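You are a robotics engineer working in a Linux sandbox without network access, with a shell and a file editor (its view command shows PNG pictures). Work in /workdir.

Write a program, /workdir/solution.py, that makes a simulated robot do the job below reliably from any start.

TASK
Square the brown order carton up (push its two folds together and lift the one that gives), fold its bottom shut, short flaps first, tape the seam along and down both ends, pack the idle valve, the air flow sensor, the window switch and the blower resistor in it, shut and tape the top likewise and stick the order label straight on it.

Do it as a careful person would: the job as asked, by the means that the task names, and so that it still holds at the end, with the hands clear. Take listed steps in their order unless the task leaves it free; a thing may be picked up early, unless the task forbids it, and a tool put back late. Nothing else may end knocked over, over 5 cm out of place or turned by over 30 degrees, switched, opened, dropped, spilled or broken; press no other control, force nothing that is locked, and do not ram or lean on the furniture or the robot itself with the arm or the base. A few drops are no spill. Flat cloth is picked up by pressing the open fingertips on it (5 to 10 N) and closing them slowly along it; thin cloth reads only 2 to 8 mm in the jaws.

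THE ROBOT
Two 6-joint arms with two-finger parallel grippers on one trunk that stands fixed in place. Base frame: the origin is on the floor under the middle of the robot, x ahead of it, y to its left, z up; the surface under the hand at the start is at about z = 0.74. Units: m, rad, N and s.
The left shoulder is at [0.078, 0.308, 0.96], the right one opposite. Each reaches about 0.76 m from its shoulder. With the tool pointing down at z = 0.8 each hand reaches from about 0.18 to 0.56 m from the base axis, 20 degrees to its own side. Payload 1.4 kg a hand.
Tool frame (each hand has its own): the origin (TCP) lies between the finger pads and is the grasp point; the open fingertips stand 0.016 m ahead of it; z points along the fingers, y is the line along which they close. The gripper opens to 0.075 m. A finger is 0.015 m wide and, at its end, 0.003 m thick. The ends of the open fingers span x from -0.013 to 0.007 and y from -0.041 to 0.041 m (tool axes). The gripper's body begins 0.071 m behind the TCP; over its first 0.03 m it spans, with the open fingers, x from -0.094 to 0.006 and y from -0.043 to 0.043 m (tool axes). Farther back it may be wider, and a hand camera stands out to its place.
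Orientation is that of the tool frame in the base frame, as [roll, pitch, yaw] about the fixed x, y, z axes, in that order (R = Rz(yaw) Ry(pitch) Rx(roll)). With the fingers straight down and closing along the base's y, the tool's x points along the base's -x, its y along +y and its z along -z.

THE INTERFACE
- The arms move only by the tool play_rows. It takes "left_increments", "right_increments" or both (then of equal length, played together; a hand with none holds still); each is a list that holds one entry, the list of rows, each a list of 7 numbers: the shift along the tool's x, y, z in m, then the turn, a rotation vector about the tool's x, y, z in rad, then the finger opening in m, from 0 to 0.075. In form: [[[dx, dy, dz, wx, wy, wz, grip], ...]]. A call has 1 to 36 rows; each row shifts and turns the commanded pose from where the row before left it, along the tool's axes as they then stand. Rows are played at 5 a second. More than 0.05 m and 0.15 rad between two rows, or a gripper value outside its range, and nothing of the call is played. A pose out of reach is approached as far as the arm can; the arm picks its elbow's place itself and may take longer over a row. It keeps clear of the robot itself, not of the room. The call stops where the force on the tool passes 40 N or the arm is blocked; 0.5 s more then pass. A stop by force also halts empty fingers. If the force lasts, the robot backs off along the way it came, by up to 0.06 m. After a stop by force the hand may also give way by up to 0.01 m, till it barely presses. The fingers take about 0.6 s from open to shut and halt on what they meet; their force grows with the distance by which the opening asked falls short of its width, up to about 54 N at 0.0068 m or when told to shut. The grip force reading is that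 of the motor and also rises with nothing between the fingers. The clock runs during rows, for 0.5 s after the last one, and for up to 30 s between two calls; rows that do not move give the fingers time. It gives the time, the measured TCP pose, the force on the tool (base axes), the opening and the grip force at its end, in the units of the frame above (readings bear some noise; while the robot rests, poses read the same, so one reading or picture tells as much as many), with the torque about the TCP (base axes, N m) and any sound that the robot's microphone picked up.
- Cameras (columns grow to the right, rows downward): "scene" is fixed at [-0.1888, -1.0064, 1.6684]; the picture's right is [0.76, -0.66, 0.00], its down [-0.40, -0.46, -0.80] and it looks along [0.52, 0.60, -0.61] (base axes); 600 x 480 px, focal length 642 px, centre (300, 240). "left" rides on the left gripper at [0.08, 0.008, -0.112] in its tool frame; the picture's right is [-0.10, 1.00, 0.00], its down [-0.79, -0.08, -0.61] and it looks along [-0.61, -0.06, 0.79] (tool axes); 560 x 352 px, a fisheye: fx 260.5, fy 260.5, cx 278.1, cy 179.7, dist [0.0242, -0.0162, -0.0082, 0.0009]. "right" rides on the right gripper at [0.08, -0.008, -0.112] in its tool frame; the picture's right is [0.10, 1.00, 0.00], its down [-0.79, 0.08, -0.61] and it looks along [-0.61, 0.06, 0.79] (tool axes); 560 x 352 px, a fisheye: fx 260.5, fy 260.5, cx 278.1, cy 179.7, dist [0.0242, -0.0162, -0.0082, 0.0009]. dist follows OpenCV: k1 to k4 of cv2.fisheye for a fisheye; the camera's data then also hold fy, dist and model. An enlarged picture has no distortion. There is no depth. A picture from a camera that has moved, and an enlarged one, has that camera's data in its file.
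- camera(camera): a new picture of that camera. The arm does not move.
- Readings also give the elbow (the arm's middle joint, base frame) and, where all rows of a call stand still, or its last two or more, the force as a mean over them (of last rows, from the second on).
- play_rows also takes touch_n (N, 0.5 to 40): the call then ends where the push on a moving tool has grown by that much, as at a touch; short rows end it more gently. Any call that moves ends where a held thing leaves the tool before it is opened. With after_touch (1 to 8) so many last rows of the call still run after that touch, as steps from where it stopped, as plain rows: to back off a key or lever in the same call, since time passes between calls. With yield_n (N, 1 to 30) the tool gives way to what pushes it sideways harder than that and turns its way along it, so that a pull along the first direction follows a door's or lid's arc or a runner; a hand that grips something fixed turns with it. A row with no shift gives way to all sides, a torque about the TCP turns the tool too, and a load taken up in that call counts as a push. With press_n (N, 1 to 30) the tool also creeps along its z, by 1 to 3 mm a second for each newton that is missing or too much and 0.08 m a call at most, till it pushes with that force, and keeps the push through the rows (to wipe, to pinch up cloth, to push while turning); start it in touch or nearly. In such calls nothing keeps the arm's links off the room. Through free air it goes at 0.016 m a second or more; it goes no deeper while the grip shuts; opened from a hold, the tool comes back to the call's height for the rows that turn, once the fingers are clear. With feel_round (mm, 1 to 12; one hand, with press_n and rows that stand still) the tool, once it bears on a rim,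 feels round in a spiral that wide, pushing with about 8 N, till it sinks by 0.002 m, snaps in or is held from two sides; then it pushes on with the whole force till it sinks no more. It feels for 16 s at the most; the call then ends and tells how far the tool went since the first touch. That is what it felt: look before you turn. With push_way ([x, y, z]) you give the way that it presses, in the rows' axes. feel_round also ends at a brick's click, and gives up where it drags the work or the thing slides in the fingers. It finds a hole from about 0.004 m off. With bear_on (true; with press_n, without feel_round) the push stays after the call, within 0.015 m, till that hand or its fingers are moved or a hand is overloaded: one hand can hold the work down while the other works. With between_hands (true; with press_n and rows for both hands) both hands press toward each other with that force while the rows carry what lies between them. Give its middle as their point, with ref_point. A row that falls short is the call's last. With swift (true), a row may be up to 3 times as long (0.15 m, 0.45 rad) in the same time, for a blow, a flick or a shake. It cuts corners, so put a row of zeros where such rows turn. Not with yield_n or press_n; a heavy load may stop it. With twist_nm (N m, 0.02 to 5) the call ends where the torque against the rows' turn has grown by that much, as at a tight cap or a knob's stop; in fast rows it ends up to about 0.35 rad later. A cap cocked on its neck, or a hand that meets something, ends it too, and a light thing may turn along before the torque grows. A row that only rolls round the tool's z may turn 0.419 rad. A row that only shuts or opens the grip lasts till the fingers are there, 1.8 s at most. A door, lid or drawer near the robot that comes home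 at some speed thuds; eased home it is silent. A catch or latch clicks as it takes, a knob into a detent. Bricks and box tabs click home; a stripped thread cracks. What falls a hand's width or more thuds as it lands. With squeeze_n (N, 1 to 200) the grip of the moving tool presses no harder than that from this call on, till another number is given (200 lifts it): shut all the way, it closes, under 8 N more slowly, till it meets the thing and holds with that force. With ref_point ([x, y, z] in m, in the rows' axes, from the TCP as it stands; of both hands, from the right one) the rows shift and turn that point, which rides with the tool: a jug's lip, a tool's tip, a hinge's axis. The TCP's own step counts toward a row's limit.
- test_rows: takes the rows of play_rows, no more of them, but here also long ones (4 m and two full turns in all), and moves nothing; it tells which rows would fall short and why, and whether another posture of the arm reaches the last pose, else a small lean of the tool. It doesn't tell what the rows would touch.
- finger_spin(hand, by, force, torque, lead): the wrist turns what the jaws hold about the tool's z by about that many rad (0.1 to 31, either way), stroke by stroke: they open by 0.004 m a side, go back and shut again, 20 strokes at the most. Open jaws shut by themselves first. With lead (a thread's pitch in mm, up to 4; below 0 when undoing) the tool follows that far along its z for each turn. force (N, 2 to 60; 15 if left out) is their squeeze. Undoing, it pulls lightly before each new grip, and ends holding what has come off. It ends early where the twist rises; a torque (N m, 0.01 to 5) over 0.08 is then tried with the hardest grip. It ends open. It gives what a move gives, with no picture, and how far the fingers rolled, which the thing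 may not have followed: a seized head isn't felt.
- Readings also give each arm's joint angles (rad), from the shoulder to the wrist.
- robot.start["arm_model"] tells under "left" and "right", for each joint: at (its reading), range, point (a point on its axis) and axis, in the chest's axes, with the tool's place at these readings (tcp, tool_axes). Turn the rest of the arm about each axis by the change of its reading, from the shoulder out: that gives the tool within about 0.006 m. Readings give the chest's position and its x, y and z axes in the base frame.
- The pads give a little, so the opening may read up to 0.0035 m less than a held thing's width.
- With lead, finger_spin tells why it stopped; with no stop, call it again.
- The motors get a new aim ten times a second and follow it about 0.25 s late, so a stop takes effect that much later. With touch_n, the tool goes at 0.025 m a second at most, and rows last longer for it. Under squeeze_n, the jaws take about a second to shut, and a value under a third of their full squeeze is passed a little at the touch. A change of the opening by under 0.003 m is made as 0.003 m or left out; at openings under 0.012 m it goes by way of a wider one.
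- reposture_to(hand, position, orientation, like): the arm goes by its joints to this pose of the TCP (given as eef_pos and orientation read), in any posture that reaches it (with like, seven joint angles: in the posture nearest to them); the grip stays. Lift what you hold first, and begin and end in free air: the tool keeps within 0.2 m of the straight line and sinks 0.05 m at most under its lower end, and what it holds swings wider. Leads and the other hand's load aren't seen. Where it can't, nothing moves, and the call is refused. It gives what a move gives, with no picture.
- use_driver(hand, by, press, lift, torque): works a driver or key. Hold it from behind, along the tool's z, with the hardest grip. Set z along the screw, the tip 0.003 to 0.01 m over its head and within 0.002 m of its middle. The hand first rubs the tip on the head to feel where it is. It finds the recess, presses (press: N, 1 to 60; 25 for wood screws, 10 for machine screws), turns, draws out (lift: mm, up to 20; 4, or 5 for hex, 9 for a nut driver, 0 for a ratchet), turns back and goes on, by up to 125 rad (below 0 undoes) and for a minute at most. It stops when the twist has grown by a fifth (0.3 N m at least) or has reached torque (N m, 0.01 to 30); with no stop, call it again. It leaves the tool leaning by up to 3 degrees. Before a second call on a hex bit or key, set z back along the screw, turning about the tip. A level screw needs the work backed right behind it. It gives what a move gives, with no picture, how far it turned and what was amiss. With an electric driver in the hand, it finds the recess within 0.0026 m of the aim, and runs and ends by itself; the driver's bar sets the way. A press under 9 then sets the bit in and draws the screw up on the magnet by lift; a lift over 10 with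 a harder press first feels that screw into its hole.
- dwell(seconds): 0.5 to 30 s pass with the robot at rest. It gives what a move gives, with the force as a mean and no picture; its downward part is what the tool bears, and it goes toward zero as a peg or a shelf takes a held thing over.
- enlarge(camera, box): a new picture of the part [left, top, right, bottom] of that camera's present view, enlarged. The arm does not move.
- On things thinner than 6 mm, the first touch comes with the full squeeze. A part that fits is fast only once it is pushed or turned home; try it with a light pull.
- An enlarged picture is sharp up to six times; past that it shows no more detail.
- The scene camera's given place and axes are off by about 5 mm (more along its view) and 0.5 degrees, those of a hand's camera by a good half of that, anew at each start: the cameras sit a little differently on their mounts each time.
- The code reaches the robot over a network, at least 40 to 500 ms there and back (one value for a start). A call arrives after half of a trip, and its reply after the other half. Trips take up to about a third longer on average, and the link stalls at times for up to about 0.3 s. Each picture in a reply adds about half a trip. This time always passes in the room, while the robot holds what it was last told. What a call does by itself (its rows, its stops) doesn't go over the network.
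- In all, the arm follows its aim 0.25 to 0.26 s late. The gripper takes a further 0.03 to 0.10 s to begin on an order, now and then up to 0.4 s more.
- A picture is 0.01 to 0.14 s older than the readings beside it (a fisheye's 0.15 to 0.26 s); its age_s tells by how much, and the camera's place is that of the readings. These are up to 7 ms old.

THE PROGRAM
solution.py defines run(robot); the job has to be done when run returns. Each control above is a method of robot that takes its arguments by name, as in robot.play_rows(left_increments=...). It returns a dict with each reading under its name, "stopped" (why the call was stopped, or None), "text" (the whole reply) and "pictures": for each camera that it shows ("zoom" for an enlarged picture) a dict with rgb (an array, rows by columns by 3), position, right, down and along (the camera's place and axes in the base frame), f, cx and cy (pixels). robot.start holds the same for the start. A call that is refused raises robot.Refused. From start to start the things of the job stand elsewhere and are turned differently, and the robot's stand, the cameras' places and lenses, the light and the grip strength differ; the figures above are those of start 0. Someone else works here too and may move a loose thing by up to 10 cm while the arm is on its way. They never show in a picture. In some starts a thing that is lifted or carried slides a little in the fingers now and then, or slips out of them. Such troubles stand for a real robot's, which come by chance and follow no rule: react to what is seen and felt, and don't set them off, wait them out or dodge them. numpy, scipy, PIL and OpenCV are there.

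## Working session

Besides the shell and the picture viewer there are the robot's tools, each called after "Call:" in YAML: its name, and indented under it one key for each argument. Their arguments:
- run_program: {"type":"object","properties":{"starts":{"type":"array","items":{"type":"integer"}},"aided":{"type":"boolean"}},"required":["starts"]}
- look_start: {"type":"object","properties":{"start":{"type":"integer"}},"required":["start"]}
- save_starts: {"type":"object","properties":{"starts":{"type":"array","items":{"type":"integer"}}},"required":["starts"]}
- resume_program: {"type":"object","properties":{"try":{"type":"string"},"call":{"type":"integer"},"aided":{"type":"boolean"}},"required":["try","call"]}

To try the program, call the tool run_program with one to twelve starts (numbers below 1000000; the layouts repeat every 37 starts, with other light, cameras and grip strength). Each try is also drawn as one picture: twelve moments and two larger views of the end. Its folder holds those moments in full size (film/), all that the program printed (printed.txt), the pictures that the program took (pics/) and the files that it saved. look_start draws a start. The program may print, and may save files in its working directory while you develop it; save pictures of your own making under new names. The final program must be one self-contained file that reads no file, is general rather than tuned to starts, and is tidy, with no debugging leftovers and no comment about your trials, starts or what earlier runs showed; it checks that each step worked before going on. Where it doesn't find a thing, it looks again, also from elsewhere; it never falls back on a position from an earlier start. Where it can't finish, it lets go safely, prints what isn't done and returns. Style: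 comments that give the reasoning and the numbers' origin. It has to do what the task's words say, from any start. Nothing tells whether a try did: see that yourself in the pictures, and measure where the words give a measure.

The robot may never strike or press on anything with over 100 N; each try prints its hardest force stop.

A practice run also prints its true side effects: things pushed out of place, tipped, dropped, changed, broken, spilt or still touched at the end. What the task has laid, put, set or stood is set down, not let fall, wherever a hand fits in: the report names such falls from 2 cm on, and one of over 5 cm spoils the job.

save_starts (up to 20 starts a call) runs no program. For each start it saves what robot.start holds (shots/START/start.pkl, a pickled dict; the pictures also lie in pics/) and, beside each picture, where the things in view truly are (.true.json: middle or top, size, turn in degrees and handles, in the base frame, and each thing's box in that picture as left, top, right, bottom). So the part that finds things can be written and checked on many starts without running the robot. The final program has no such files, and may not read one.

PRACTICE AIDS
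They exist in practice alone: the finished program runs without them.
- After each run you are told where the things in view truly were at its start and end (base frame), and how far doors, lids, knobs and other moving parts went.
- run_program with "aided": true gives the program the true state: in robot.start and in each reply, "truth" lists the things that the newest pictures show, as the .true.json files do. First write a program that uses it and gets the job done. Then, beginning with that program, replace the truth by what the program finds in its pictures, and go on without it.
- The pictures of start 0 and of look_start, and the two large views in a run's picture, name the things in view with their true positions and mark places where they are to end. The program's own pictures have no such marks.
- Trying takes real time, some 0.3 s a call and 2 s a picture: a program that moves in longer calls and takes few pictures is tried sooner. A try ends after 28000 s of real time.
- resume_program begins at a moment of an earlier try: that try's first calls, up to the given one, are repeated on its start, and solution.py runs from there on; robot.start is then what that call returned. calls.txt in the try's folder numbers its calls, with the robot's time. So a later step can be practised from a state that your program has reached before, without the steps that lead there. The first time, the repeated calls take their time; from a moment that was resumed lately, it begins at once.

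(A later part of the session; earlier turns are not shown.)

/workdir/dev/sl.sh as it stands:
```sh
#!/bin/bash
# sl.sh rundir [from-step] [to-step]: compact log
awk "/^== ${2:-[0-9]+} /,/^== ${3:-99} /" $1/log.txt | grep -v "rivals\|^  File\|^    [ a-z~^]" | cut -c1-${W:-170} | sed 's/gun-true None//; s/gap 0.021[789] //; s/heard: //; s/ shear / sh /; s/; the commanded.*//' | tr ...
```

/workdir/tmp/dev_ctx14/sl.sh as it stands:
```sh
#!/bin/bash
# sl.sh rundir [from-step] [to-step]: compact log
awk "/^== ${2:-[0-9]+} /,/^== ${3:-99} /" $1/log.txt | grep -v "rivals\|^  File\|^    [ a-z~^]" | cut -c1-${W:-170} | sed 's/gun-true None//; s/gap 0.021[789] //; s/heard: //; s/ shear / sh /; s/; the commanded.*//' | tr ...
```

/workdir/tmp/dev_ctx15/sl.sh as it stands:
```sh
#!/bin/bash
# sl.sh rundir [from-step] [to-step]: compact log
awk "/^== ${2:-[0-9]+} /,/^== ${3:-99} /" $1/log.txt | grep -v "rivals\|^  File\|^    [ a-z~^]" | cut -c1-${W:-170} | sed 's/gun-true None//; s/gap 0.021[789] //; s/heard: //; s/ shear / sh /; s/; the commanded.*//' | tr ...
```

```bash
cd /workdir; cat dev/m_plan.py dev/m_shove.py
```

```text
# ------------------------------------------------------------------ choosing poses and ways

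def grid(*values):
    return np.stack(np.meshgrid(*values, indexing="ij"), -1).reshape(-1, len(values)).astype(float)


def over(excess, tolerance):
    """A cost that is 0 without excess and 1 at the tolerance."""
    return (np.maximum(excess, 0) / tolerance) ** 2


def attitudes(side, point, leans=range(-30, 81, 10), swings=range(-45, 46, 15), rolls=range(-105, 106, 15)):
    """Tool orientations near a point: leaning away from the shoulder, swung to the side and rolled (degrees)."""
    lean, swing, roll = grid(leans, swings, rolls).T
    q = np.stack([heading(point - FOOT[side]) + 0 * lean, 0 * lean, 0 * lean, 180 - lean, swing, roll], -1)
    return forward(side, np.radians(q))[:, :3, :3]


def rise(R, normal):
    """By how many degrees the shut fingers rise from a face that their tips touch."""
    return np.degrees(np.arcsin((unit(RIDGE_WAY) @ np.swapaxes(R, -1, -2) @ normal).min(-1)))


def poking(point, R, normal):
    """Tool poses that put the foremost corner of the shut fingertips on a point of a face."""
    corners = RIDGE_START @ np.swapaxes(R, 1, 2)
    return pose(point - corners[np.arange(len(R)), (corners @ normal).argmin(1)], R)


def swept(side, way, *load):
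    """The balls (x, y, z, radius) that an arm fills on its way."""
    centres, radii = body_balls(side, inverse(side, np.array(way))[0], 0.022, *load)
    return np.c_[centres.reshape(-1, 3), np.tile(radii, len(way))]


def other(side):
    return LEFT if side == RIGHT else RIGHT


class Planner(Arms):
    """Arms that know what stands round them."""

    def __init__(self, robot):
        super().__init__(robot)
        self.table = 0.74
        self.solids = {"trunk": TRUNK}

    def boxes(self, *without):
        """All solids but these, given by name or as boxes."""
        return [box for name, boxes in self.solids.items() for box in boxes if name not in without and box not in without]

    def gaps(self, side, q, boxes, opening=None, alone=False, load=None):
        """The centre of each ball of the arm and how clear it is of the table, the boxes and the other arm."""
        arm, mate = self.arm[side], self.arm[other(side)]
        load = arm.load if load is None else load
        centres, radii = body_balls(side, q, arm.grip if opening is None else opening, load)
        free = centres[..., 2] - self.table
        for box in boxes:
            free = np.minimum(free, box.distance(centres))
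        # The hand and its load may also meet their own upper arm, whose balls come last.
        riding = len(FINGER) * 2 + len(PALM) + len(load)
        own = length(centres[..., :riding, None, :] - centres[..., None, -4:, :]) - radii[-4:]
        free[..., :riding] = np.minimum(free[..., :riding], own.min(-1))
        if not alone:
            balls, sizes = body_balls(mate.side, mate.q, mate.grip, mate.load)
            free = np.minimum(free, (cdist(centres.reshape(-1, 3), balls) - sizes).min(-1).reshape(free.shape))
        return centres, free - radii

    def strain(self, side, poses, boxes, touching=2, **how):
        """Joint angles, and a cost that passes 1 as a joint nears its limit or a ball, but the first few, a box."""
        q, room = inverse(side, poses)
        cost = over(0.2 - room, 0.12) + 100 * (room < 0)
        near = room > -0.1
        free = self.gaps(side, q[near], boxes, **how)[1][:, touching:]
        cost[near] += ((np.maximum(0.025 - free, 0) / 0.018) ** 3).max(-1)
        return q, cost

    def choose(self, side, steps, boxes=None, liking=None, **how):
        """One pose from each step's options, so that the whole way is easy, clear and smooth. Gives its worst cost too."""
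        total = before = None
        trail = []
        for k, options in enumerate(steps):
            q, cost = self.strain(side, options, boxes[k] if boxes else self.boxes(), **how)
            cost = cost + (liking[k] if liking else 0)
            keep = np.argsort(cost)[:400]
            q, cost = q[keep], cost[keep]
            onward = np.zeros((len(q), 1)) if k == 0 else total + 3 * cdist(q, before, "sqeuclidean")
            trail.append((options[keep], cost, onward.argmin(1)))
            total, before = cost + onward.min(1), q
        way, worst, index = [], 0, total.argmin()
        for options, cost, came_from in trail[::-1]:
            way, worst, index = [options[index]] + way, max(worst, cost[index]), came_from[index]
        return way, worst

    def easiest(self, side, options, moves, boxes, liking=0, **how):
        """The option that is best at its worst when it is carried through these moves, and that cost."""
        costs = np.zeros(len(options))
        for k, move in enumerate(moves):
            hopeful = np.argsort(costs + liking)[:600 if k else None]
            costs[np.setdiff1d(np.arange(len(costs)), hopeful)] = np.inf
            costs[hopeful] = np.maximum(costs[hopeful], self.strain(side, move @ options[hopeful], boxes, **how)[1])
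        return options[(costs + liking).argmin()], (costs + liking).min()

    def beside(self, side, options, lift, boxes, opening, taken):
        """The easiest of these poses, reached from that high above, that keeps off the balls taken by the other arm."""
        q, cost = self.strain(side, options, boxes, touching=4, opening=opening, alone=True)
        cost += self.strain(side, pose(lift * Z) @ options, boxes, touching=4, opening=opening, alone=True)[1]
        good = np.argsort(cost)[:2500]
        centres, radii = body_balls(side, q[good], opening)
        free = (cdist(centres.reshape(-1, 3), taken[:, :3]) - taken[:, 3]).min(1).reshape(len(good), -1) - radii
        cost = cost[good] + (np.maximum(0.04 - free.min(1), 0) / 0.025) ** 3 + (1 + options[good, 2, 2])
        note(self, side, [options[good[cost.argmin()]]], [cost.min(), 1000 + 1000 * free.min(1)[cost.argmin()]])
        return options[good[cost.argmin()]]

    def route(self, side, goal, opening):
        """A clear joint path: the shortest way through a cloud of postures, checked link by link."""
        arm, boxes = self.arm[side], self.boxes()
        ends = np.array([arm.q, goal])
        opening = max(opening, arm.grip)
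        end_centres, end_free = self.gaps(side, ends, boxes, opening)

        def link(a, b, step):
            return np.linspace(a, b, 2 + int(np.abs((b - a) * SWEEP).max() / step))

        def clear(a, b, margin):
            # The ends may lie close to something, so the margin opens like a funnel from them.
            centres, free = self.gaps(side, link(a, b, 0.008), boxes, opening)
            funnel = (end_free[:, None] + 0.2 * length(centres - end_centres[:, None])).min(0)
            return (free > np.minimum(margin, funnel - 0.004)).all()

        random = np.random.default_rng(0)
        tools = forward(side, ends)[random.integers(2, size=150)]
        away = random.uniform((-0.1, -0.1, 0), (0.06, 0.1, 0.25), (150, 3)) - 0.05 * tools[:, :3, 2]
        backed, room = inverse(side, pose(away * random.uniform(0.2, 1, (150, 1))) @ tools)
        loose = ends[0] + random.uniform(size=(150, 1)) * (goal - ends[0]) + random.normal(0, 0.35, (150, 6))
        raised = [q - (0, shoulder, 0, 0, 0, 0) for q in np.linspace(*ends, 5) for shoulder in (0.2, 0.4, 0.6, 0.8)]
        # A long way over something is found sooner among few postures.
        clouds = [np.vstack([backed[room > 0.03][:count], np.clip(more, LOW + 0.1, HIGH - 0.1)]) for count, more in ((150, loose), (12, raised))]
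        for margin, cloud in product((0.03, 0.015, 0.005), clouds):
            nodes = np.array([*ends, *(q for q in cloud if clear(q, q, margin))]) if not clear(*ends, margin) else ends
            lengths = cdist(nodes * SWEEP, nodes * SWEEP) + 0.02
            for _ in range(300):
                before = dijkstra(lengths, indices=0, return_predecessors=True)[1]
                if before[1] < 0:
                    break
                chain = [1]
                while chain[0]:
                    chain.insert(0, before[chain[0]])
                links = list(zip(chain, chain[1:]))
                blocked = [pair for pair in links if not clear(*nodes[list(pair)], margin)]
                if not blocked:
                    return [q for pair in links for q in [*link(*nodes[list(pair)], 0.03)[1:], nodes[pair[1]]]]
                for pair in blocked:
                    lengths[pair] = 0
        raise Missed("the %s arm finds no clear way" % side)

    def go(self, side, T, opening=None):
        """Through free air to a pose. The jaws shut only half way there, or they could catch again what they have let go."""
        arm = self.arm[side]
        opening = arm.grip if opening is None else opening
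        goal, room = inverse(side, T)
        if room < -0.05:
            raise Missed("the %s arm cannot reach" % side)
        path = self.route(side, np.clip(goal, LOW, HIGH), opening)
        openings = np.where(np.arange(len(path) + 1) < len(path) / 2, max(opening, arm.grip), opening)
        self.play({side: path}, push={side: 0 * Z}, grip={side: openings})
        if apart(arm.tool, T)[0] > 0.05:
            raise Missed("the %s arm is blocked on its way" % side)

    def go_both(self, poses):
        """With shut jaws. The arm whose goal is the clearer of the other arm goes first."""
        room = {side: self.gaps(side, inverse(side, T)[0], [], 0)[1][6:].min() for side, T in poses.items()}
        first = max(room, key=room.get)
        if room[first] < 0.02:
            self.make_room(first)
        for side in (first, other(first)):
            self.go(side, poses[side], 0)

    def park(self, side):
        """Drawn in and turned outward, high above the table."""
        T = forward(side, np.radians([-5 if side == LEFT else -35, -15, 85, 75, 0, 0]))
        if apart(T, self.arm[side].aim)[0] > 0.01:
            self.go(side, T)

    def make_room(self, side):
        self.park(other(side))

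    def set_down(self, side, way):
        """Down along these poses, open just enough, and back."""
        arm = self.arm[side]
        self.go(side, way[0])
        self.settle(side, within=0.003)
        self.line({side: way[1:]}, pace=0.008)
        trace(self, side, 'down %.4f' % arm.gap)
        arm.empty()
        self.stay([side])
        self.set_grip(side, min(max(arm.gap, 0.04) + 0.016, OPEN))
        self.line({side: way[-2::-1]}, pace=0.014)

    def let_go(self):
        """After a mishap: stop pushing, draw the hands up, put back what they still hold, and park them."""
        for side, arm in self.arm.items():
            if not (arm.holding and len(arm.load)):
                arm.empty()
                self.set_grip(side, min(arm.gap + 0.02, OPEN), push={side: 0 * Z})
            with suppress(Failed):
                self.line({side: pose(0.04 * Z - 0.02 * arm.aim[:3, 2]) @ arm.aim}, pace=0.008, push={side: 0 * Z})
        for side in SIDES + SIDES:            # the first may have to wait for the second
            with suppress(Failed):
                if self.arm[side].holding:
                    self.set_down(side, [pose(z * Z) @ self.arm[side].taken_at for z in (0.05, 0)])
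                self.arm[side].empty()
                self.park(side)

# ------------------------------------------------------------------ shoving and dragging things over the table

GYRATION = 0.135                              # about how far from its middle the carton bears on the table


def all_standing(xs, ys, yaws, z):
    x, y, yaw = grid(xs, ys, yaws).T
    return pose(np.c_[x, y, 0 * x + z], frame_zx(Z, arm_plane(np.radians(yaw))[0]))


def at_each(frames, points):
    return points @ np.swapaxes(frames[:, :3, :3], 1, 2) + frames[:, None, :3, 3]


def hull(height, top=FLAP):
    """The carton as one box in its own frame."""
    return Box(pose(), (-LONG / 2 - CARD, -SHORT / 2 - CARD, -height), (LONG / 2 + CARD, SHORT / 2 + CARD, top))


def remoteness(frames, goal):
    """About how far the corners of cartons lie from the goal's. Half a turn changes nothing."""
    return length(frames[..., :2, 3] - goal[:2, 3]) + 0.15 * np.arccos(np.abs(frames[..., :3, 0] @ goal[:3, 0]).clip(0, 1))


class Shoving(Finding):

    def room_round(self, frames, thing, overhang=0.02, boxes=None):
        """How clear of the other things and of the table's edge a box would be in each frame."""
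        points = at_each(frames, thing.points())
        return np.min([box.distance(points).min(1) for box in boxes or self.boxes("carton")]
                      + [within(self.outline, points).min(1) + overhang], 0)

    def better_place(self, frame, places, cost_at, gain):
        """The nearby place that makes the next step easiest, if it gains that much over the present one."""
        now = cost_at(frame)
        costs = [cost_at(place) + 3 * remoteness(place, frame) for place in places if now > gain]
        print('  cost here %.1f best %.1f' % (now, min(costs, default=now)))
        return places[np.argmin(costs)] if min(costs, default=now) < now - gain else None

    def shove_carton(self, goal):
        carton = self.carton
        carton.frame = self.shove(carton.frame, hull(carton.height, 0).placed(carton.frame), GYRATION, goal, self.solids["carton"])
        self.find_carton()

    def plan_shove(self, side, edge, inward, depth, moves, boxes):
        """The pose in which the shut fingers reach that deep past a point of an upper edge, and its cost."""
        R = attitudes(side, edge, range(-30, 61, 10), range(-60, 61, 15), range(-100, 101, 25))
        R = R[(rise(R, -inward) > -35) & (rise(R, Z) > 15)]
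        tips, ridges = (ends @ np.swapaxes(R, 1, 2) for ends in (RIDGE_START, RIDGE_WAY))
        lowest = tips[..., 2].min(1, keepdims=True)
        under = np.concatenate([tips, tips + ridges * ((lowest + depth - tips[..., 2]) / ridges[..., 2]).clip(0)[..., None]], 1)
        foremost = under[np.arange(len(R)), (under @ inward).argmax(1)]
        options = pose(edge - np.c_[foremost[:, :2], lowest + depth], R)
        return self.easiest(side, options, [pose(-0.018 * inward), *moves], boxes, over(10 - rise(R, -inward), 45),
                            touching=4, opening=0, alone=True)

    def shove(self, frame, thing, gyration, goal, own):
        """One push with a fingertip on a side of a box, towards the goal and with a second push in mind. frame lies at the
        thing's balance; own are its boxes among the solids. Gives the frame that should result."""
        boxes, shape = self.boxes(*own), thing.placed(inv(frame))
        depth, stride, pushes = min(2 * thing.half[2], 0.03), gyration / 27, []
        for turn, aside in product(INWARD.values(), np.linspace(-0.7, 0.7, 5)):
            inward, along = rot(Z, turn).T[:2]
            spot = at(shape.frame, (aside * along - inward + Z) * shape.half)
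            # With dry friction it slides along the push and turns by the push's leverage.
            step = pose(stride * inward, turn_by(stride * cross(spot, inward) * Z / gyration ** 2))
            where = at(frame, spot), frame[:3, :3] @ inward, depth
            cost, side = min((self.plan_shove(side, *where, [], boxes)[1], side) for side in SIDES)
            if cost < 4 and min(box.distance(where[0] - 0.018 * where[1] - depth * Z) for box in boxes) > 0.008:
                pushes += [(cost, side, where, np.array([np.linalg.matrix_power(step, k) for k in range(0, count, 2)]))
                           for count in range(3, 20, 2)]
        if not pushes:
            return frame
        ease, steps = np.array([push[0] for push in pushes]) / 100, np.array([push[3][-1] for push in pushes])
        first = remoteness(frame @ steps, goal)
        second = (remoteness((frame @ steps)[:, None] @ steps, goal) + ease + 0.015).min(1)
        wanted = min(0.03, self.room_round(frame[None], shape, 0.05, boxes)[0])
        costs = 0.25 * first + np.minimum(first, second) + over(wanted - self.room_round(frame @ steps, shape, 0.05, boxes), 0.08)
        plans = []
        for k in np.argsort(costs + ease)[:40]:
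            _, side, where, way = pushes[k]
            if len(plans) < 8:
                moves = frame @ way @ inv(frame)
                T, cost = self.plan_shove(side, *where, moves[-1:], boxes)
                plans += [(costs[k] + cost / 100 + over(cost - 4, 10), side, where[1], T, moves, cost)] * bool(cost < 6)
        if not plans:
            return frame
        _, side, inward, T, moves, cost = min(plans, key=lambda plan: plan[0])
        note(self, side, [T], [cost, 1000 + 1000 * remoteness(frame, goal), 1000 + 1000 * remoteness(moves[-1] @ frame, goal)])
        print('  shove from', frame[:2, 3].round(3), round(heading(frame[:3, 0])), 'to', (moves[-1] @ frame)[:2, 3].round(3), round(heading((moves[-1] @ frame)[:3, 0])), 'goal', goal[:2, 3].round(3), round(heading(goal[:3, 0])))
        off = pose(-0.018 * inward) @ T
        self.make_room(side)
        self.go(side, pose(0.03 * Z) @ off, 0)
        self.line({side: off}, pace=0.008, push={side: -Z * (thing.half[2] < 0.02)})       # by a low thing it slides on the table
        self.line({side: list(moves @ T)}, pace=0.008)
        self.line({side: [moves[-1] @ off, pose(0.03 * Z) @ moves[-1] @ off]}, pace=0.012, push={side: 0 * Z})
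        return moves[-1] @ frame

    def plan_drag(self, side, track, boxes):
        R = attitudes(side, track.mean(0), range(0, 76, 5), rolls=range(-45, 46, 15))
        steps = [poking(spot, R, Z) for spot in track]
        # The thing may hang back by a step, and the arm must not be stretched straight then.
        liking = [1 + R[:, 2, 2] + over(-inverse(side, before)[1], 0.05) for before in steps[:1] + steps[:-1]]
        return self.choose(side, steps, [boxes] * len(track), liking, touching=4, opening=0, alone=True)

    def drag(self, tracks, press, boxes):
        """Fingertips bear on a thing's top and take it along their tracks. The table holds back with some 0.4 of the pressure."""
        ways = {side: self.plan_drag(side, track, boxes)[0] for side, track in tracks.items()}
        for side, track in tracks.items(): note(self, side, ways[side], [self.plan_drag(side, track, boxes)[1], 1000 + 1000 * length(track[-1] - track[0])])
        for side in SIDES:
            self.park(side)
        for side, way in ways.items():
            self.go(side, pose(0.025 * Z) @ way[0], 0)
        self.settle(*ways, within=0.003)
        self.line({side: way[0] for side, way in ways.items()}, pace=0.008)
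        self.stay(ways, 3, push=dict.fromkeys(ways, -press * Z))
        self.line(ways, pace=0.006, rest=2, push={side: press * (0.4 * unit(track[-1] - track[0]) - Z) for side, track in tracks.items()})
        for side in ways: trace(self, side, 'there')
        self.line({side: pose(0.04 * Z) @ way[-1] for side, way in ways.items()}, pace=0.008, push=dict.fromkeys(ways, 0 * Z))

    def draw_in(self, frame, own, spot, press, costs_of):
        """Drag a thing by one spot to a place nearby where it is much easier to take, if there is one. Gives its frame."""
        boxes, shifts = self.boxes(*own), grid(*[np.linspace(-0.1, 0.1, 9)] * 2, [0])
        room = np.min([self.room_round(pose(share * shifts), box, 0, boxes) for box in own for share in (0.5, 1)], 0)
        staying = length(shifts).argmin()
        costs = costs_of(pose(shifts) @ frame) + over(min(0.02, room[staying]) - room, 0.003) + 10 * length(shifts)
        track = at(frame, spot) + np.linspace(0, shifts[costs.argmin()], 3)
        cost, side = min((self.plan_drag(side, track, boxes)[1], side) for side in SIDES)
        print('  draw in: %.1f to %.1f, reach %.1f' % (costs[staying], costs.min(), cost), shifts[costs.argmin()])
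        if cost > 8 or costs.min() > 0.7 * costs[staying]:
            return frame
        self.drag({side: track}, press, boxes)
        return pose(track[-1] - track[0]) @ frame
```

```bash
cd /workdir; cat dev/m_pack.py dev/m_carton.py dev/m_things.py dev/m_job.py; cat tmp/rv.py; cat tmp/fc.py
```

```text
# ------------------------------------------------------------------ packing
# With its camera the hand is nearly as long as the carton. Only the right one reaches all of the
# bottom, and only with some grips. So a part that it cannot take that way is first laid ready for it.

def tilted(yaw, roll, pitch):
    return Rotation.from_euler("ZXY", np.c_[yaw, roll, pitch], degrees=True).as_matrix()


PART_GRIPS = held_at(0.01 * Z, tilted(*grid((0, 180), (0, -10, 10), range(120, 241, 10)).T))
PART_BALLS = np.array([[x, 0, PART[2] / 2, PART[1] / 2] for x in (-0.02, 0.02)])
PART_TOP, PART_GYRATION = (PART[2] - 0.005) * Z, length(PART[:2]) / 12 ** 0.5
BOTTOM = 2 * CARD - WALL - CARD / 2           # its inside, in the carton's frame
# Two rows of two: where along the carton they go, and how far they are slid there. The second row
# shoves the first up to the near end, which leaves the far flap room to be creased right down.
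ROWS, LANES = [(-0.063, 0), (0.012, 0.026)], np.array([-0.034, -0.024, 0.034, 0.044])


class Packing(Taping):

    last_lane = laid_ready = 0

    def shaft(self):
        """The carton with thick walls, which cannot slip between the hand's balls."""
        return [Box(self.carton.crease(edge), (-0.06, -0.14, -WALL), (CARD / 2, 0.14, FLAP)) for edge in INWARD] + self.boxes("carton")

    def plan_stowing(self, lanes):
        """For each grip the best tool pose in the next row, and its cost. The part may come down a little tilted."""
        along, slide = ROWS[self.packed // 2]
        x, y, yaw, roll, pitch = grid([along], lanes, (-12, 0, 12), (-9, 0, 9), range(-10, 11, 5)).T
        height = BOTTOM + 0.003 + np.radians(np.abs(np.c_[pitch, roll])) @ PART[:2] / 2
        poses = self.carton.frame @ pose(np.c_[x, y, height], tilted(yaw, roll, pitch)) @ PART_GRIPS[:, None]
        liking = (yaw / 20) ** 2 + (roll / 20) ** 2 + (pitch / 20) ** 2 + 30 * (0.044 - np.abs(y))
        costs = np.max([[self.strain(RIGHT, pose(back * self.carton.frame[:3, 0]) @ options, self.shaft(), opening=0.055, alone=True)[1]
                         for options in poses] for back in {0, slide}], 0) + liking
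        return poses[np.arange(len(poses)), costs.argmin(1)], costs.min(1)

    def part_costs(self, side, places, grips, but):
        """How hard each grip is on a part in each place, with one part out of the way."""
        poses, boxes = (places[:, None] @ grips).reshape(-1, 4, 4), self.boxes(self.solids["parts"][but])
        costs = [self.strain(side, pose(z * Z) @ poses, boxes, touching=0, opening=0.07, alone=True)[1] for z in (0, 0.055)]
        return np.maximum(*costs).reshape(len(places), -1)

    def take_part(self, side, k, grip):
        """It is looked at once more from just above."""
        arm, part = self.arm[side], self.parts[k]
        self.make_room(side)
        self.go(side, pose(0.055 * Z) @ part @ grip, 0.07)
        self.settle(side, within=0.003)
        self.expect_parts(self.parts[:k] + self.parts[k + 1:])
        view = self.look(side)
        view.hide_boxes(self.boxes("trunk"), margin=0)
        found, match = self.fit_part([view], part, 3)
        seen_parts(self, [view], [(found, match), (part, 0)])
        if match < 0.2 or np.greater(apart(found, part), (0.016, 0.35)).any():
            raise Missed("a part has been moved")
        self.line({side: [pose(0.04 * Z) @ found @ grip, found @ grip]}, pace=0.012)
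        self.grasp(side, (0.008, 0.066), 30)
        arm.load = np.c_[at(inv(grip), PART_BALLS[:, :3]), PART_BALLS[:, 3]]
        self.line({side: pose(0.05 * Z) @ found @ grip}, pace=0.012)
        print('gap', arm.gap)

    def stow(self, T):
        """Straight up from the pose in the carton. Higher up the hand has to lean away from its shoulder."""
        down = pose(ROWS[self.packed // 2][1] * self.carton.frame[:3, 0]) @ T
        tip = at(down, TIP)
        outward = unit((tip - FOOT[RIGHT]) * (1, 1, 0))
        options = np.array([held_at(tip + share * (self.carton.middle - tip) * (1, 1, 0), rot(cross(outward, Z), lean) @ T[:3, :3])
                            for share in (0, 0.2, 0.4, 0.6) for lean in range(0, 41, 4)])
        steps = [pose(z * Z) @ options for z in (0.205, 0.16, 0.12, 0.08, 0.04)] + [down[None], T[None]]
        way, cost = self.choose(RIGHT, steps, [self.shaft()] * len(steps), opening=0.055, alone=True)
        note(self, RIGHT, way, [cost])
        self.set_down(RIGHT, way)

    def pick_costs(self):
        """By side, part and grip."""
        return np.array([[self.part_costs(side, part[None], PART_GRIPS, k)[0] for k, part in enumerate(self.parts)] for side in SIDES])

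    def free_part(self, k):
        """Make a part easier to take: move the carton out of the arm's way, drag the part nearer, or push it round.
        For far out the hand has to lean, and then the jaws only get round a part that points towards it."""
        part, box, shape = self.parts[k], self.solids["parts"][k], hull(self.carton.height)

        def reaching(place):
            return min(self.plan_drag(side, at(part, [PART_TOP]), self.boxes("carton", box) + [shape.placed(place)])[1] for side in SIDES)

        def taking(places):
            return np.min([self.part_costs(side, places, PART_GRIPS[::2], k).min(1) for side in SIDES], 0)

        aside = self.better_place(self.carton.frame, self.places([heading(self.carton.frame[:3, 0])])[0][::3], reaching, 3)
        if aside is not None:
            return self.move_towards(aside)
        moved = self.draw_in(part, [box], PART_TOP + 0.006 * unit(part[:3, 3] * (1, 1, 0)) @ part[:3, :3], 6, taking)
        if moved is part:
            places = part @ all_standing((-0.02, 0, 0.02), (-0.02, 0, 0.02), range(-80, 81, 20), 0)
            moved = self.shove(part, box, PART_GYRATION, places[(taking(places) + 10 * remoteness(places, part)).argmin()], [box])
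        self.expect_parts(self.parts[:k] + [moved] + self.parts[k + 1:])
        if not self.look_for_parts(len(self.parts), self.parts):
            raise Missed("a part is not in sight")

    def lay_ready(self, k, wanted, site, bearable=np.inf):
        """Move a part to where it is clear of the carton's site, and the right hand can take it with one of the wanted grips.
        bearable: the cost of having to move it once more."""
        for attempt in range(8):
            part, picks = self.parts[k], self.pick_costs()[:, k]
            if picks.min() < 5 + attempt:
                break
            self.free_part(k)
            k = length(np.array(self.parts)[:, :3, 3] - part[:3, 3]).argmin()
        else:
            raise Failed("a part is out of reach")
        places = all_standing(np.arange(0.2, 0.6, 0.03), np.arange(-0.5, 0.4, 0.03), range(0, 360, 20), self.table)
        others = self.boxes(self.solids["parts"][k]) + [hull(self.carton.height).placed(self.carton.frame)]
        places = places[np.min([box.distance(places[:, :3, 3]) for box in others] + [within(self.outline, places[:, :3, 3]) + 0.01], 0) > 0.055]
        second, plans = np.argsort(wanted)[:4], []
        later = np.minimum((self.part_costs(RIGHT, places, PART_GRIPS[second], k) + wanted[second]).min(1), bearable) + remoteness(places, part)
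        later += sum(over(0.1 - box.distance(places[:, :3, 3]), 0.035) for box in [hull(self.carton.height).placed(site), *self.solids["gun"]])
        for side, taking in zip(SIDES, picks):
            first = np.argsort(taking)[:10]
            costs = self.part_costs(side, places, PART_GRIPS[first], k) + taking[first] + later[:, None]
            best, grip = np.unravel_index(costs.argmin(), costs.shape)
            plans.append((costs.min(), side, places[best], PART_GRIPS[first[grip]]))
        cost, side, place, grip = min(plans, key=lambda plan: plan[0])
        note(self, side, [place @ grip], [cost - wanted.min()])
        self.take_part(side, k, grip)
        self.set_down(side, [pose(z * Z) @ place @ grip for z in (0.05, 0.001)])
        self.expect_parts(self.parts + [place])

    def pack_next(self):
        """Stow a part, or lay one ready. One that is hard to take comes first, while the carton can still be carried."""
        self.to_workplace(self.working_costs)
        poses, wanted = self.plan_stowing(LANES[(LANES * self.last_lane < 0) | (self.packed % 2 == 0)])
        picks = self.pick_costs()
        costs = picks[SIDES.index(RIGHT)] + wanted
        k, grip = np.unravel_index(costs.argmin(), costs.shape)
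        ease = picks.min((0, 2))
        if max(ease.max() - 5, costs.min() - wanted.min() - 2.5) > self.laid_ready:
            self.laid_ready += 1
            return self.lay_ready(ease.argmax() if ease.max() > 5 else ease.argmin(), wanted, self.carton.frame)
        note(self, RIGHT, [poses[grip]], [costs.min() - wanted.min()])
        self.take_part(RIGHT, k, PART_GRIPS[grip])
        self.stow(poses[grip])
        self.packed, self.laid_ready, self.last_lane = self.packed + 1, 0, at(inv(self.carton.frame) @ poses[grip], TIP)[1]
        self.find_carton(); TRACE and (cam(self, RIGHT), parts_true(self))

    def handle_part(self, action, *arguments):
        """After a mishap the parts are looked for anew."""
        known = list(self.parts)
        try:
            action(*arguments)
        except Missed as trouble:
            print('MISSED', trouble)
            lost = [pose(arm.tip) for arm in self.arm.values() if arm.held and not arm.holding]
            inside = hull(WALL, 0.3).placed(self.carton.frame).distance(self.arm[RIGHT].tip) < 0.03
            self.let_go()
            self.find_carton()
            if not self.look_for_parts(4 - self.packed, known + lost):
                if not (self.taped and inside) or len(self.parts) < 3 - self.packed:
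                    raise Failed("a part is not in sight")
                self.packed += 1              # it has fallen into the carton

    def stand_up(self):
        """Parts that lie where the carton has to stand are first moved aside."""
        self.solids["parts"] = []
        site, ideal = self.workplace()
        self.expect_parts(self.parts)
        for _ in range(4):
            if self.workplace()[1] < ideal + 2:
                break
            k = hull(self.carton.height).placed(site).distance(np.array(self.parts)[:, :3, 3]).argmin()
            self.handle_part(self.lay_ready, k, 1 + PART_GRIPS[:, 2, 2], site, 2)
        self.to_workplace(self.working_costs)

    def pack(self):
        for _ in range(30):
            if self.packed == 4:
                return
            self.handle_part(self.pack_next)
        raise Failed("not all parts can be packed")

# ------------------------------------------------------------------ the carton
# Sizes between the creases, as measured on the carton; its weight in N as read while it hangs in the jaws.

LONG, SHORT, WALL, FLAP, CARD, CARTON_WEIGHT = 0.24, 0.17, 0.101, 0.085, 0.004, 1.1
NEAR, FAR = ENDS = ("near", "far")
INWARD = {NEAR: 0, RIGHT: 90, FAR: 180, LEFT: 270}
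SHUT = dict.fromkeys(INWARD, 90)


class Carton:
    """The opened carton. Its frame lies amid the creases of the end in work, x along the seam, z out of that end.
    Its height runs from there to the other end, with that end's flaps while they are open."""

    def __init__(self, frame, height, shear=0.0, folded=None):
        self.frame, self.height, self.shear = frame, height, shear
        self.folded = dict(folded or dict.fromkeys(INWARD, 0.0))

    @property
    def middle(self):
        return at(self.frame, -WALL / 2 * Z)

    def moved(self, x=0.0, y=0.0, yaw=0.0, shear=0.0):
        move = standing(x, y, yaw, 0)
        return Carton(pose(self.middle) @ move @ pose(-self.middle) @ self.frame, self.height, self.shear + shear, self.folded)

    def crease(self, edge):
        """A frame on a flap's crease, x inward. The short flaps are creased one thickness lower."""
        R, shear = rot(Z, INWARD[edge]), rot(Z, self.shear)
        if edge in ENDS:
            return self.frame @ pose(R @ (-LONG / 2, 0, -CARD), shear @ R)
        return self.frame @ pose(shear @ R @ (-SHORT / 2, 0, 0), R)

    def flap(self, edge, angle=None):
        """That frame turned with the flap, which runs along its z."""
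        return self.crease(edge) @ pose(R=rot(Y, self.folded[edge] if angle is None else angle))

    def boxes(self, **angles):
        boxes = []
        for edge in INWARD:
            crease, half = self.crease(edge), np.array([CARD, SHORT if edge in ENDS else LONG, 0]) / 2
            depth = self.height - 2 * CARD * (edge in ENDS)
            flap = crease @ pose(R=rot(Y, angles.get(edge, self.folded[edge])))
            boxes += [Box(crease, -half - depth * Z, half), Box(flap, -half, half + FLAP * Z)]
        return boxes

    def tape(self, eye):
        """The corners of the tape along the seam, which is 0.048 wide, unless that point sees it only edge on or from behind."""
        strip = Box(self.frame, (-LONG / 2, -0.02, CARD / 2), (LONG / 2, 0.02, CARD / 2))
        return [strip.corners()] if unit(at(inv(self.frame), eye))[2] > 0.25 else []

    def resting(self, table):
        """The four ways in which it may come to rest round its long axis, the nearest first."""
        points, axis = at(inv(self.frame), np.vstack(corners_of(self.boxes()))), self.frame[:3, 0] * (1, 1, 0)
        middle = (points.min(0) + points.max(0)) / 2
        frames = [held_at(at(self.frame, middle), frame_zx(rot(axis, turn) @ Z, axis), middle) for turn in (0, 90, 180, 270)]
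        return [Carton(pose((table - at(frame, points)[:, 2].min()) * Z) @ frame, self.height, self.shear, self.folded)
                for frame in sorted(frames, key=lambda frame: apart(frame, self.frame)[1])]

# ------------------------------------------------------------------ the other things
# Sizes as measured on them. The tape gun's frame lies amid it as it lies on its side:
# x towards the nose, z up. It rolls towards its -y.

GUN_HALF, GUN_WEIGHT = 0.029, 4.2
GUN_BALANCE, GUN_TOP = np.array([0.01, 0, 0]), np.array([0.015, 0.003, GUN_HALF])
ROLLER, ROLLER_RADIUS = np.array([0.141, -0.05, 0.003]), 0.0125
ROLL, ROLL_RADIUS, HANDLE_Y = np.array([0.036, 0.0085, 0]), 0.054, -0.0175
HUB = ROLL + GUN_HALF * Z
GROOVE = np.array([HUB + 0.037 * rot(Z, angle) @ X for angle in range(95, 266, 5)])      # the half of it towards the handle
GUN_BALLS = np.array([[*(ROLLER + z * Z), ROLLER_RADIUS] for z in (0.013, -0.013)] + [[0.1, -0.025, 0, 0.025], [*ROLL, 0.058]]
                     + [[x, HANDLE_Y, 0, 0.018] for x in (-0.04, -0.075, -0.11, -0.14)])
GUN_SHAPE = [np.array([ROLL + ROLL_RADIUS * rot(Z, angle) @ X + z * Z for angle in range(0, 360, 20) for z in (-0.027, 0.027)]),
             Box(pose(), (-0.1535, HANDLE_Y - 0.011, -0.018), (-0.023, HANDLE_Y + 0.011, 0.014)).corners()]
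LABEL, FEEDER_HEIGHT = np.array([0.114, 0.076, 0]), 0.075
PART = np.array([0.074, 0.044, 0.031])        # the four parts are within 0.006 of this


def part_box(place, size=PART + 0.006):
    """A part's frame lies on the table under its middle."""
    return Box(place, np.multiply(size, (-0.5, -0.5, 0)), np.multiply(size, (0.5, 0.5, 1)))


def gun_boxes(gun):
    return [Box(gun, (-0.02, -0.05, -GUN_HALF), (0.092, 0.063, GUN_HALF)), Box(gun, (0.09, -0.063, -GUN_HALF), (0.154, -0.01, GUN_HALF)),
            Box(gun, (-0.154, -0.03, -0.018), (-0.02, -0.005, 0.016))]


def feeder_boxes(label):
    """The label's x runs from its free end into the feeder."""
    return [Box(label, (-0.033, -0.06, -FEEDER_HEIGHT), (0.085, 0.06, 0))]


def sheet_boxes(foot):
    """The instruction sheet, leaning back along x from the middle of its foot, and the stand behind it."""
    return [Box(foot @ pose(R=rot(Y, 30)), (0, -0.215, 0), (0.06, 0.215, 0.315)), Box(foot, (0.08, -0.215, 0), (0.26, 0.215, 0.12))]


def flat_boxes(flat):
    """The flat carton's layers. Its frame lies on the table under the lower long wall, x towards the fold that gives."""
    half, gap = WALL / 2 + FLAP, CARD / 2
    return [Box(flat, (gap - LONG / 2, -half, 0), (LONG / 2, half, CARD)),
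            Box(flat @ pose(-LONG / 2 * X, rot(Y, -2)), (gap, CARD - half, 0.003), (SHORT + gap, half - CARD, 0.007)),
            Box(flat, (SHORT - LONG / 2 + gap, -half, 0.005), (SHORT + LONG / 2 - gap, half, 0.013))]

# ------------------------------------------------------------------ the job

class Job(Labelling):

    def steps(self):
        return [("finding the things", self.find_all), ("making room", self.clear_gun), ("squaring the carton up", self.square_up),
                ("standing it up", self.stand_up), ("folding the bottom", self.fold_flaps), ("taping the bottom", self.tape_seam), ("turning it over", self.turn_upright),
                ("packing the parts", self.pack), ("folding the top", self.fold_flaps), ("taping the top", self.tape_seam),
                ("putting the tape gun back", self.return_gun), ("laying the label on", self.stick_label),
                ("pressing the label down", self.smooth_label)]

    def persist(self, step):
        """After a mishap: let go, look at the carton, and go on with the step from how things then stand."""
        for _ in range(6):
            try:
                return step()
            except Missed as trouble:
                print('MISSED', trouble)
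                self.let_go()
                if self.carton:
                    self.find_carton()
        step()


def run(robot):
    job = Job(robot)
    steps = job.steps()
    try:
        while steps:
            job.persist(steps[0][1])
            del steps[0]
    except (Failed, robot.Refused) as trouble:
        print("Stopped, because %s. Not done: %s." % (trouble, ", ".join(name for name, _ in steps)))
    job.let_go()
exec(open('tmp/st.py').read())
import re,glob
def views_before(d,n,count,g):
    """the last count hand views up to call n"""
    calls=[l for l in open(d+'/calls.txt').read().split('\n') if l.strip()]; k=0; files=[]
    pics=sorted([f for f in glob.glob(d+'/pics/*.png') if '/000_' not in f],key=lambda f:int(f.split('/')[-1].split('_')[0]))
    cams=[l for l in calls if re.search(r'camera|enlarge',l)]
    num=lambda l:int(re.search(r'\d+',l)[0])
    sel=[f for f,l in zip(pics,cams) if num(l)<=n][-count:]; views=[]
    for f in sel:
        p=loadpic(f); side=f.split('_')[-1][:-4]; v=View(side,p); a=g.arm[side]
        nominal=g.eye[side][0]@inv(a.mount); q=inverse(side,v.frame@inv(nominal))[0]; a.sliding=np.zeros(6); q=q+a.unread(q)
        v.joints,v.frame=q,forward(side,q)@g.eye[side][0]; v.hide(*body_balls(side,q,0)); v.mark_table(g.outline,g.table); views.append(v)
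    return views
import os; os.environ['OMP_NUM_THREADS']=os.environ['OPENBLAS_NUM_THREADS']='1'
exec(open('tmp/rv.py').read())
import multiprocessing as mp,builtins
def fitv(patches,carton,sh,fl):
    def mv(c,x,y,yaw,s,l,r):
        c=c.moved(x,y,yaw,s); c.folded[LEFT]+=l; c.folded[RIGHT]+=r; return c
    for spread in ((0.012,0.012,4,sh,fl,fl),(0.05,0.05,15,sh,0,0),(0.006,0.006,3,sh,fl/2,fl/2)):
        ch,m=fit(patches,lambda *a:corners_of(mv(carton,*a).boxes()),np.zeros(6),spread); carton=mv(carton,*ch)
        if m>.95 and length(ch[:2])<.025: break
    return carton,m
def one(d):
    g=state(d[5:],'found' if os.path.exists(d+'/found.pkl') else 'ready0'); out=[]
    calls=[l.split() for l in open(d+'/calls.txt') if l[0].isdigit()]
    for l in open(d+'/log.txt'):
        m=re.match(r'  seen \[(\d+)\].*match (\S+) \[(.*?)\] yaw (\S+).*true (.*) \[(.*)\] (\S+)',l)
        if not m or float(m[2])<.85: continue
        A=dict((k,int(v)) for k,v in re.findall(r'(\w+)=(-?\d+)',m[5])); mid=np.array(m[3].split(),float)
        e='b' if mid[2]>.83 else 't'
        if not (30<A.get('b%sf'%e,0)<60 and 30<A.get('f%sf'%e,0)<60): continue
        n=int(m[1]); cnt=1+(calls[n-2][-1]=='camera'); err=np.array(m[6].split(),float); yaw=float(m[4]); dy=float(m[7])
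        views=views_before(d,n,cnt,g); H=WALL+FLAP if e=='b' else WALL+.004
        c=Carton(standing(*mid[:2],yaw,mid[2]+WALL/2),H,0,{NEAR:87,FAR:90,LEFT:45,RIGHT:45})
        P=patches_of(views,'card',c.middle,.25); row=[cnt,*err[:2],dy]
        for sh,fl in ((0,0),(0,6)):
            f,mm=fitv(P,c,sh,fl); row+=[*(err+1000*(f.middle-mid))[:2],dy+wrap(heading(f.frame[:3,0])-yaw)]
        out.append(row+[f.folded[LEFT],f.folded[RIGHT],A['b%sf'%e],A['f%sf'%e]])
        if len(out)>11: break
    return d,np.array(out)
if __name__=='__main__':
    for d,o in mp.Pool(2).imap(one,['runs/088_start66']+sorted(glob.glob('runs/082_start[456]*'))):
        if len(o)>2: builtins.print(d,len(o),'std',o[:,1:10].std(0).round(1)); 
        if '088' in d: builtins.print(o.round().astype(int))
```

```bash
cd /workdir; dev/sl.sh runs/094_start103 353 2000 | cut -c1-5000; ls runs/094_start103 | tr '\n' ' ' | cut -c1-2500; cat dev/dbg.py | head -120
```

```text
calls.txt film film.png found.pkl hand0248.png log.txt part0392.jpg part0396.jpg part0442.jpg part0471.jpg part0484.jpg part0496.jpg part0508.jpg part0520.jpg part0530.jpg pics printed.txt ready0.pkl s2.pkl s3.pkl s4.pkl s5.pkl s6.pkl s7.pkl seen0073.jpg seen0090.jpg seen0104.jpg seen0119.jpg seen0134.jpg seen0144.jpg seen0159.jpg seen0170.jpg seen0176.jpg seen0196.jpg seen0202.jpg seen0222.jpg seen0235.jpg seen0301.jpg seen0308.jpg seen0317.jpg seen0335.jpg seen0353.jpg seen0366.jpg seen0379.jpg seen0424.jpg seen0439.jpg seen0456.jpg seen0460.jpg short0.pkl shoved.pkl solution.py 
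import pickle, time
np.set_printoptions(precision=4, suppress=True, linewidth=200)
TRUTH = {}
Arm.force=property(lambda self:np.array(self.readings[self.side + "_ft_force"]))
_call0 = Arms.call
NCALL = [0]
def _take(r):
    for t in r.get('truth', []): TRUTH[t['name'].replace('brown order carton ', '')] = t
def _call(self, control, **a):
    r = _call0(self, control, **a); NCALL[0] += 1
    _take(r)
    if control in ('play_rows', 'dwell'):
        for l in r['text'].split('\n'):
            if l.strip() and not l.startswith(('clock', 'left_', 'right_', 'chest', 'left joints', 'right joints', 'truth', 'stops so far')): print('   >> [%d]' % NCALL[0], l[:200])
    return r
Arms.call = _call
_init0 = Arms.__init__
def _init(self, robot):
    _take(robot.start)
    if 'left_eef_pos' not in robot.start: robot.start.update(robot.dwell(seconds=.5)); NCALL[0] += 1
    _init0(self, robot)
Arms.__init__ = _init
def rep(g, h, tag=''):
    a = g.arm[h]; m = a.tool; c = a.aim
    print(tag, h, 'err', ((at(m, a.push_at) - at(c, a.push_at)) @ (g.carton.frame[:3,:3] if hasattr(g,'carton') else np.eye(3)) * 1000).round(), 'F', a.force, 'gap', a.gap)
def cam(g, c): return g.call('camera', camera=c)['pictures'][c]
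def fproj(p, P):
    d = np.asarray(P) - p['position']; x, y, z = d @ p['right'], d @ p['down'], d @ p['along']
    if p.get('model') != 'fisheye': return np.stack([x / z * p['f'] + p['cx'], y / z * p['f'] + p['cy']], -1)
    r = np.hypot(x, y) + 1e-12; t = np.arctan2(r, z); k = p['dist']
    t = t * (1 + k[0] * t**2 + k[1] * t**4 + k[2] * t**6 + k[3] * t**8)
    return np.stack([x / r * t * p['f'] + p['cx'], y / r * t * p['fy'] + p['cy']], -1)
_SC = []
def zoomat(g, P, w=150):
    if not _SC: _SC.append(cam(g, 'scene'))
    c = np.clip(fproj(_SC[0], P), [w / 2, w * .4], [600 - w / 2, 480 - w * .4])
    return g.call('enlarge', camera='scene', box=[int(b) for b in (c[0] - w / 2, c[1] - w * .4, c[0] + w / 2, c[1] + w * .4)])['pictures']['zoom']
def hzoom(g, h, P, w=200):
    c = np.clip(fproj(cam(g, h), P), [w / 2, w * .4], [560 - w / 2, 352 - w * .4])
    return g.call('enlarge', camera=h, box=[int(b) for b in (c[0] - w / 2, c[1] - w * .4, c[0] + w / 2, c[1] + w * .4)])['pictures']['zoom']
def angles(g, c='scene'):
    TRUTH.clear(); cam(g, c)
    short = lambda k: ''.join(w[0] for w in k.split())
    t = TRUTH.get('inside', {})
    print('   t=%.1f' % g.readings['clock'], ' '.join('%s=%.0f' % (short(k), t['now']) for k, t in sorted(TRUTH.items(), key=lambda x: x[0].split()[::-1]) if 'now' in t and abs(t['now'])>2.5 and 'wall' not in k), t.get('top'), t.get('yaw'))
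class _P(pickle.Pickler):
    def persistent_id(self, o):
        if isinstance(o, type) and o.__module__ == Arms.__module__: return o.__name__
class _U(pickle.Unpickler):
    def persistent_load(self, n): return globals()[n]
def save(g, name='state', **extra):
    import os
    if os.path.exists(name + '.pkl'): name += '_%d' % NCALL[0]
    _P(open(name + '.pkl', 'wb')).dump(({k: v for k, v in g.__dict__.items() if k not in ('robot', 'patches')}, extra, NCALL[0])); print('SAVED', name, 'after call', NCALL[0], 't=%.0f' % g.readings['clock'])
def load(g, run, name='state'):
    d, extra, n = _U(open('/workdir/runs/%s/%s.pkl' % (run, name), 'rb')).load()
    if hasattr(g, 'readings') and not globals().get('DRY'): d.pop('readings')
    g.__dict__.update(d); NCALL[0] += n
    for a in g.arm.values(): a.readings = g.readings
    return extra
def box_true(g,guess=None):
    """box frame from the truth of whatever is in view: origin mid walls, x along, z bottom->top"""
    TRUTH.clear()
    for c in ('scene','left','right'): cam(g,c)
    short = lambda k: ''.join(w[0] for w in k.split())
    print('   t=%.1f' % g.readings['clock'], ' '.join('%s=%.0f' % (short(k), t['now']) for k, t in sorted(TRUTH.items(), key=lambda x: x[0].split()[::-1]) if 'now' in t and abs(t['now'])>2.5 and k not in ('back wall','right wall')),end='')
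    return box_of(TRUTH)
def box_of(TRUTH,show=1):
    M={'left wall':None}
    A=[];B=[]
    for w,(x,y,h) in {'front':(0,.085,.0505),'back':(0,-.085,.0505),'left':(-.12,0,.0465),'right':(.12,0,.0465)}.items():
        if w+' wall' in TRUTH: A.append([x,y,0]);B.append(TRUTH[w+' wall']['centre'])
        for e,s in (('bottom',-1),('top',1)):
            k='%s %s flap'%(w,e)
            if k in TRUTH: A.append([x,y,s*h]);B.append(TRUTH[k]['pivot'])
    A=np.array(A,float);B=np.array(B)
    if len(A)<3: return None
    R=Rotation.align_vectors(B-B.mean(0),A-A.mean(0))[0].as_matrix();T=pose(B.mean(0)-R@A.mean(0),R)
    show and print('  box',T[:3,3].round(3),'yaw %.1f'%heading(T[:3,0]),'z',T[:3,2].round(2))
    return T
def dumpviews(views,name):
    pickle.dump([{k:v for k,v in w.__dict__.items() if k in ('name','rgb','frame','focal','centre','radii','hidden','joints')} for w in views],open(name+'.pkl','wb'))
def loadviews(f):
    out=[]
    for d in pickle.load(open(f,'rb')):
        v=object.__new__(View); v.__dict__.update(d); v.all_rays=np.float32(v.rays(np.indices(v.rgb.shape[:2])[::-1].transpose(1,2,0))); v.read_colours(); out.append(v)
    return out
def overlay(v,solids,k=2,col=(0,255,0),o=None):
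    if o is None: o=cv2.resize(v.rgb[...,::-1],None,fx=k,fy=k,interpolation=cv2.INTER_CUBIC)
    for c in solids:
        c=c.corners() if hasattr(c,'half') else c
        E=[(i,i|j) for i in range(8) for j in (1,2,4) if not i&j] if len(c)==8 else [(i,(i+2)%len(c)) for i in range(len(c))]
        for i,j in E: cv2.polylines(o,[np.int32(((v.project(np.linspace(c[i],c[j],12))+.5)*k-.5)*16)],False,col,1,cv2.LINE_AA,4)
    return o
def crop(o,v,P,w,k=2):
    c=v.project(P)*k; return cv2.getRectSubPix(o,(w,w),(float(c[0]),float(c[1])))
```

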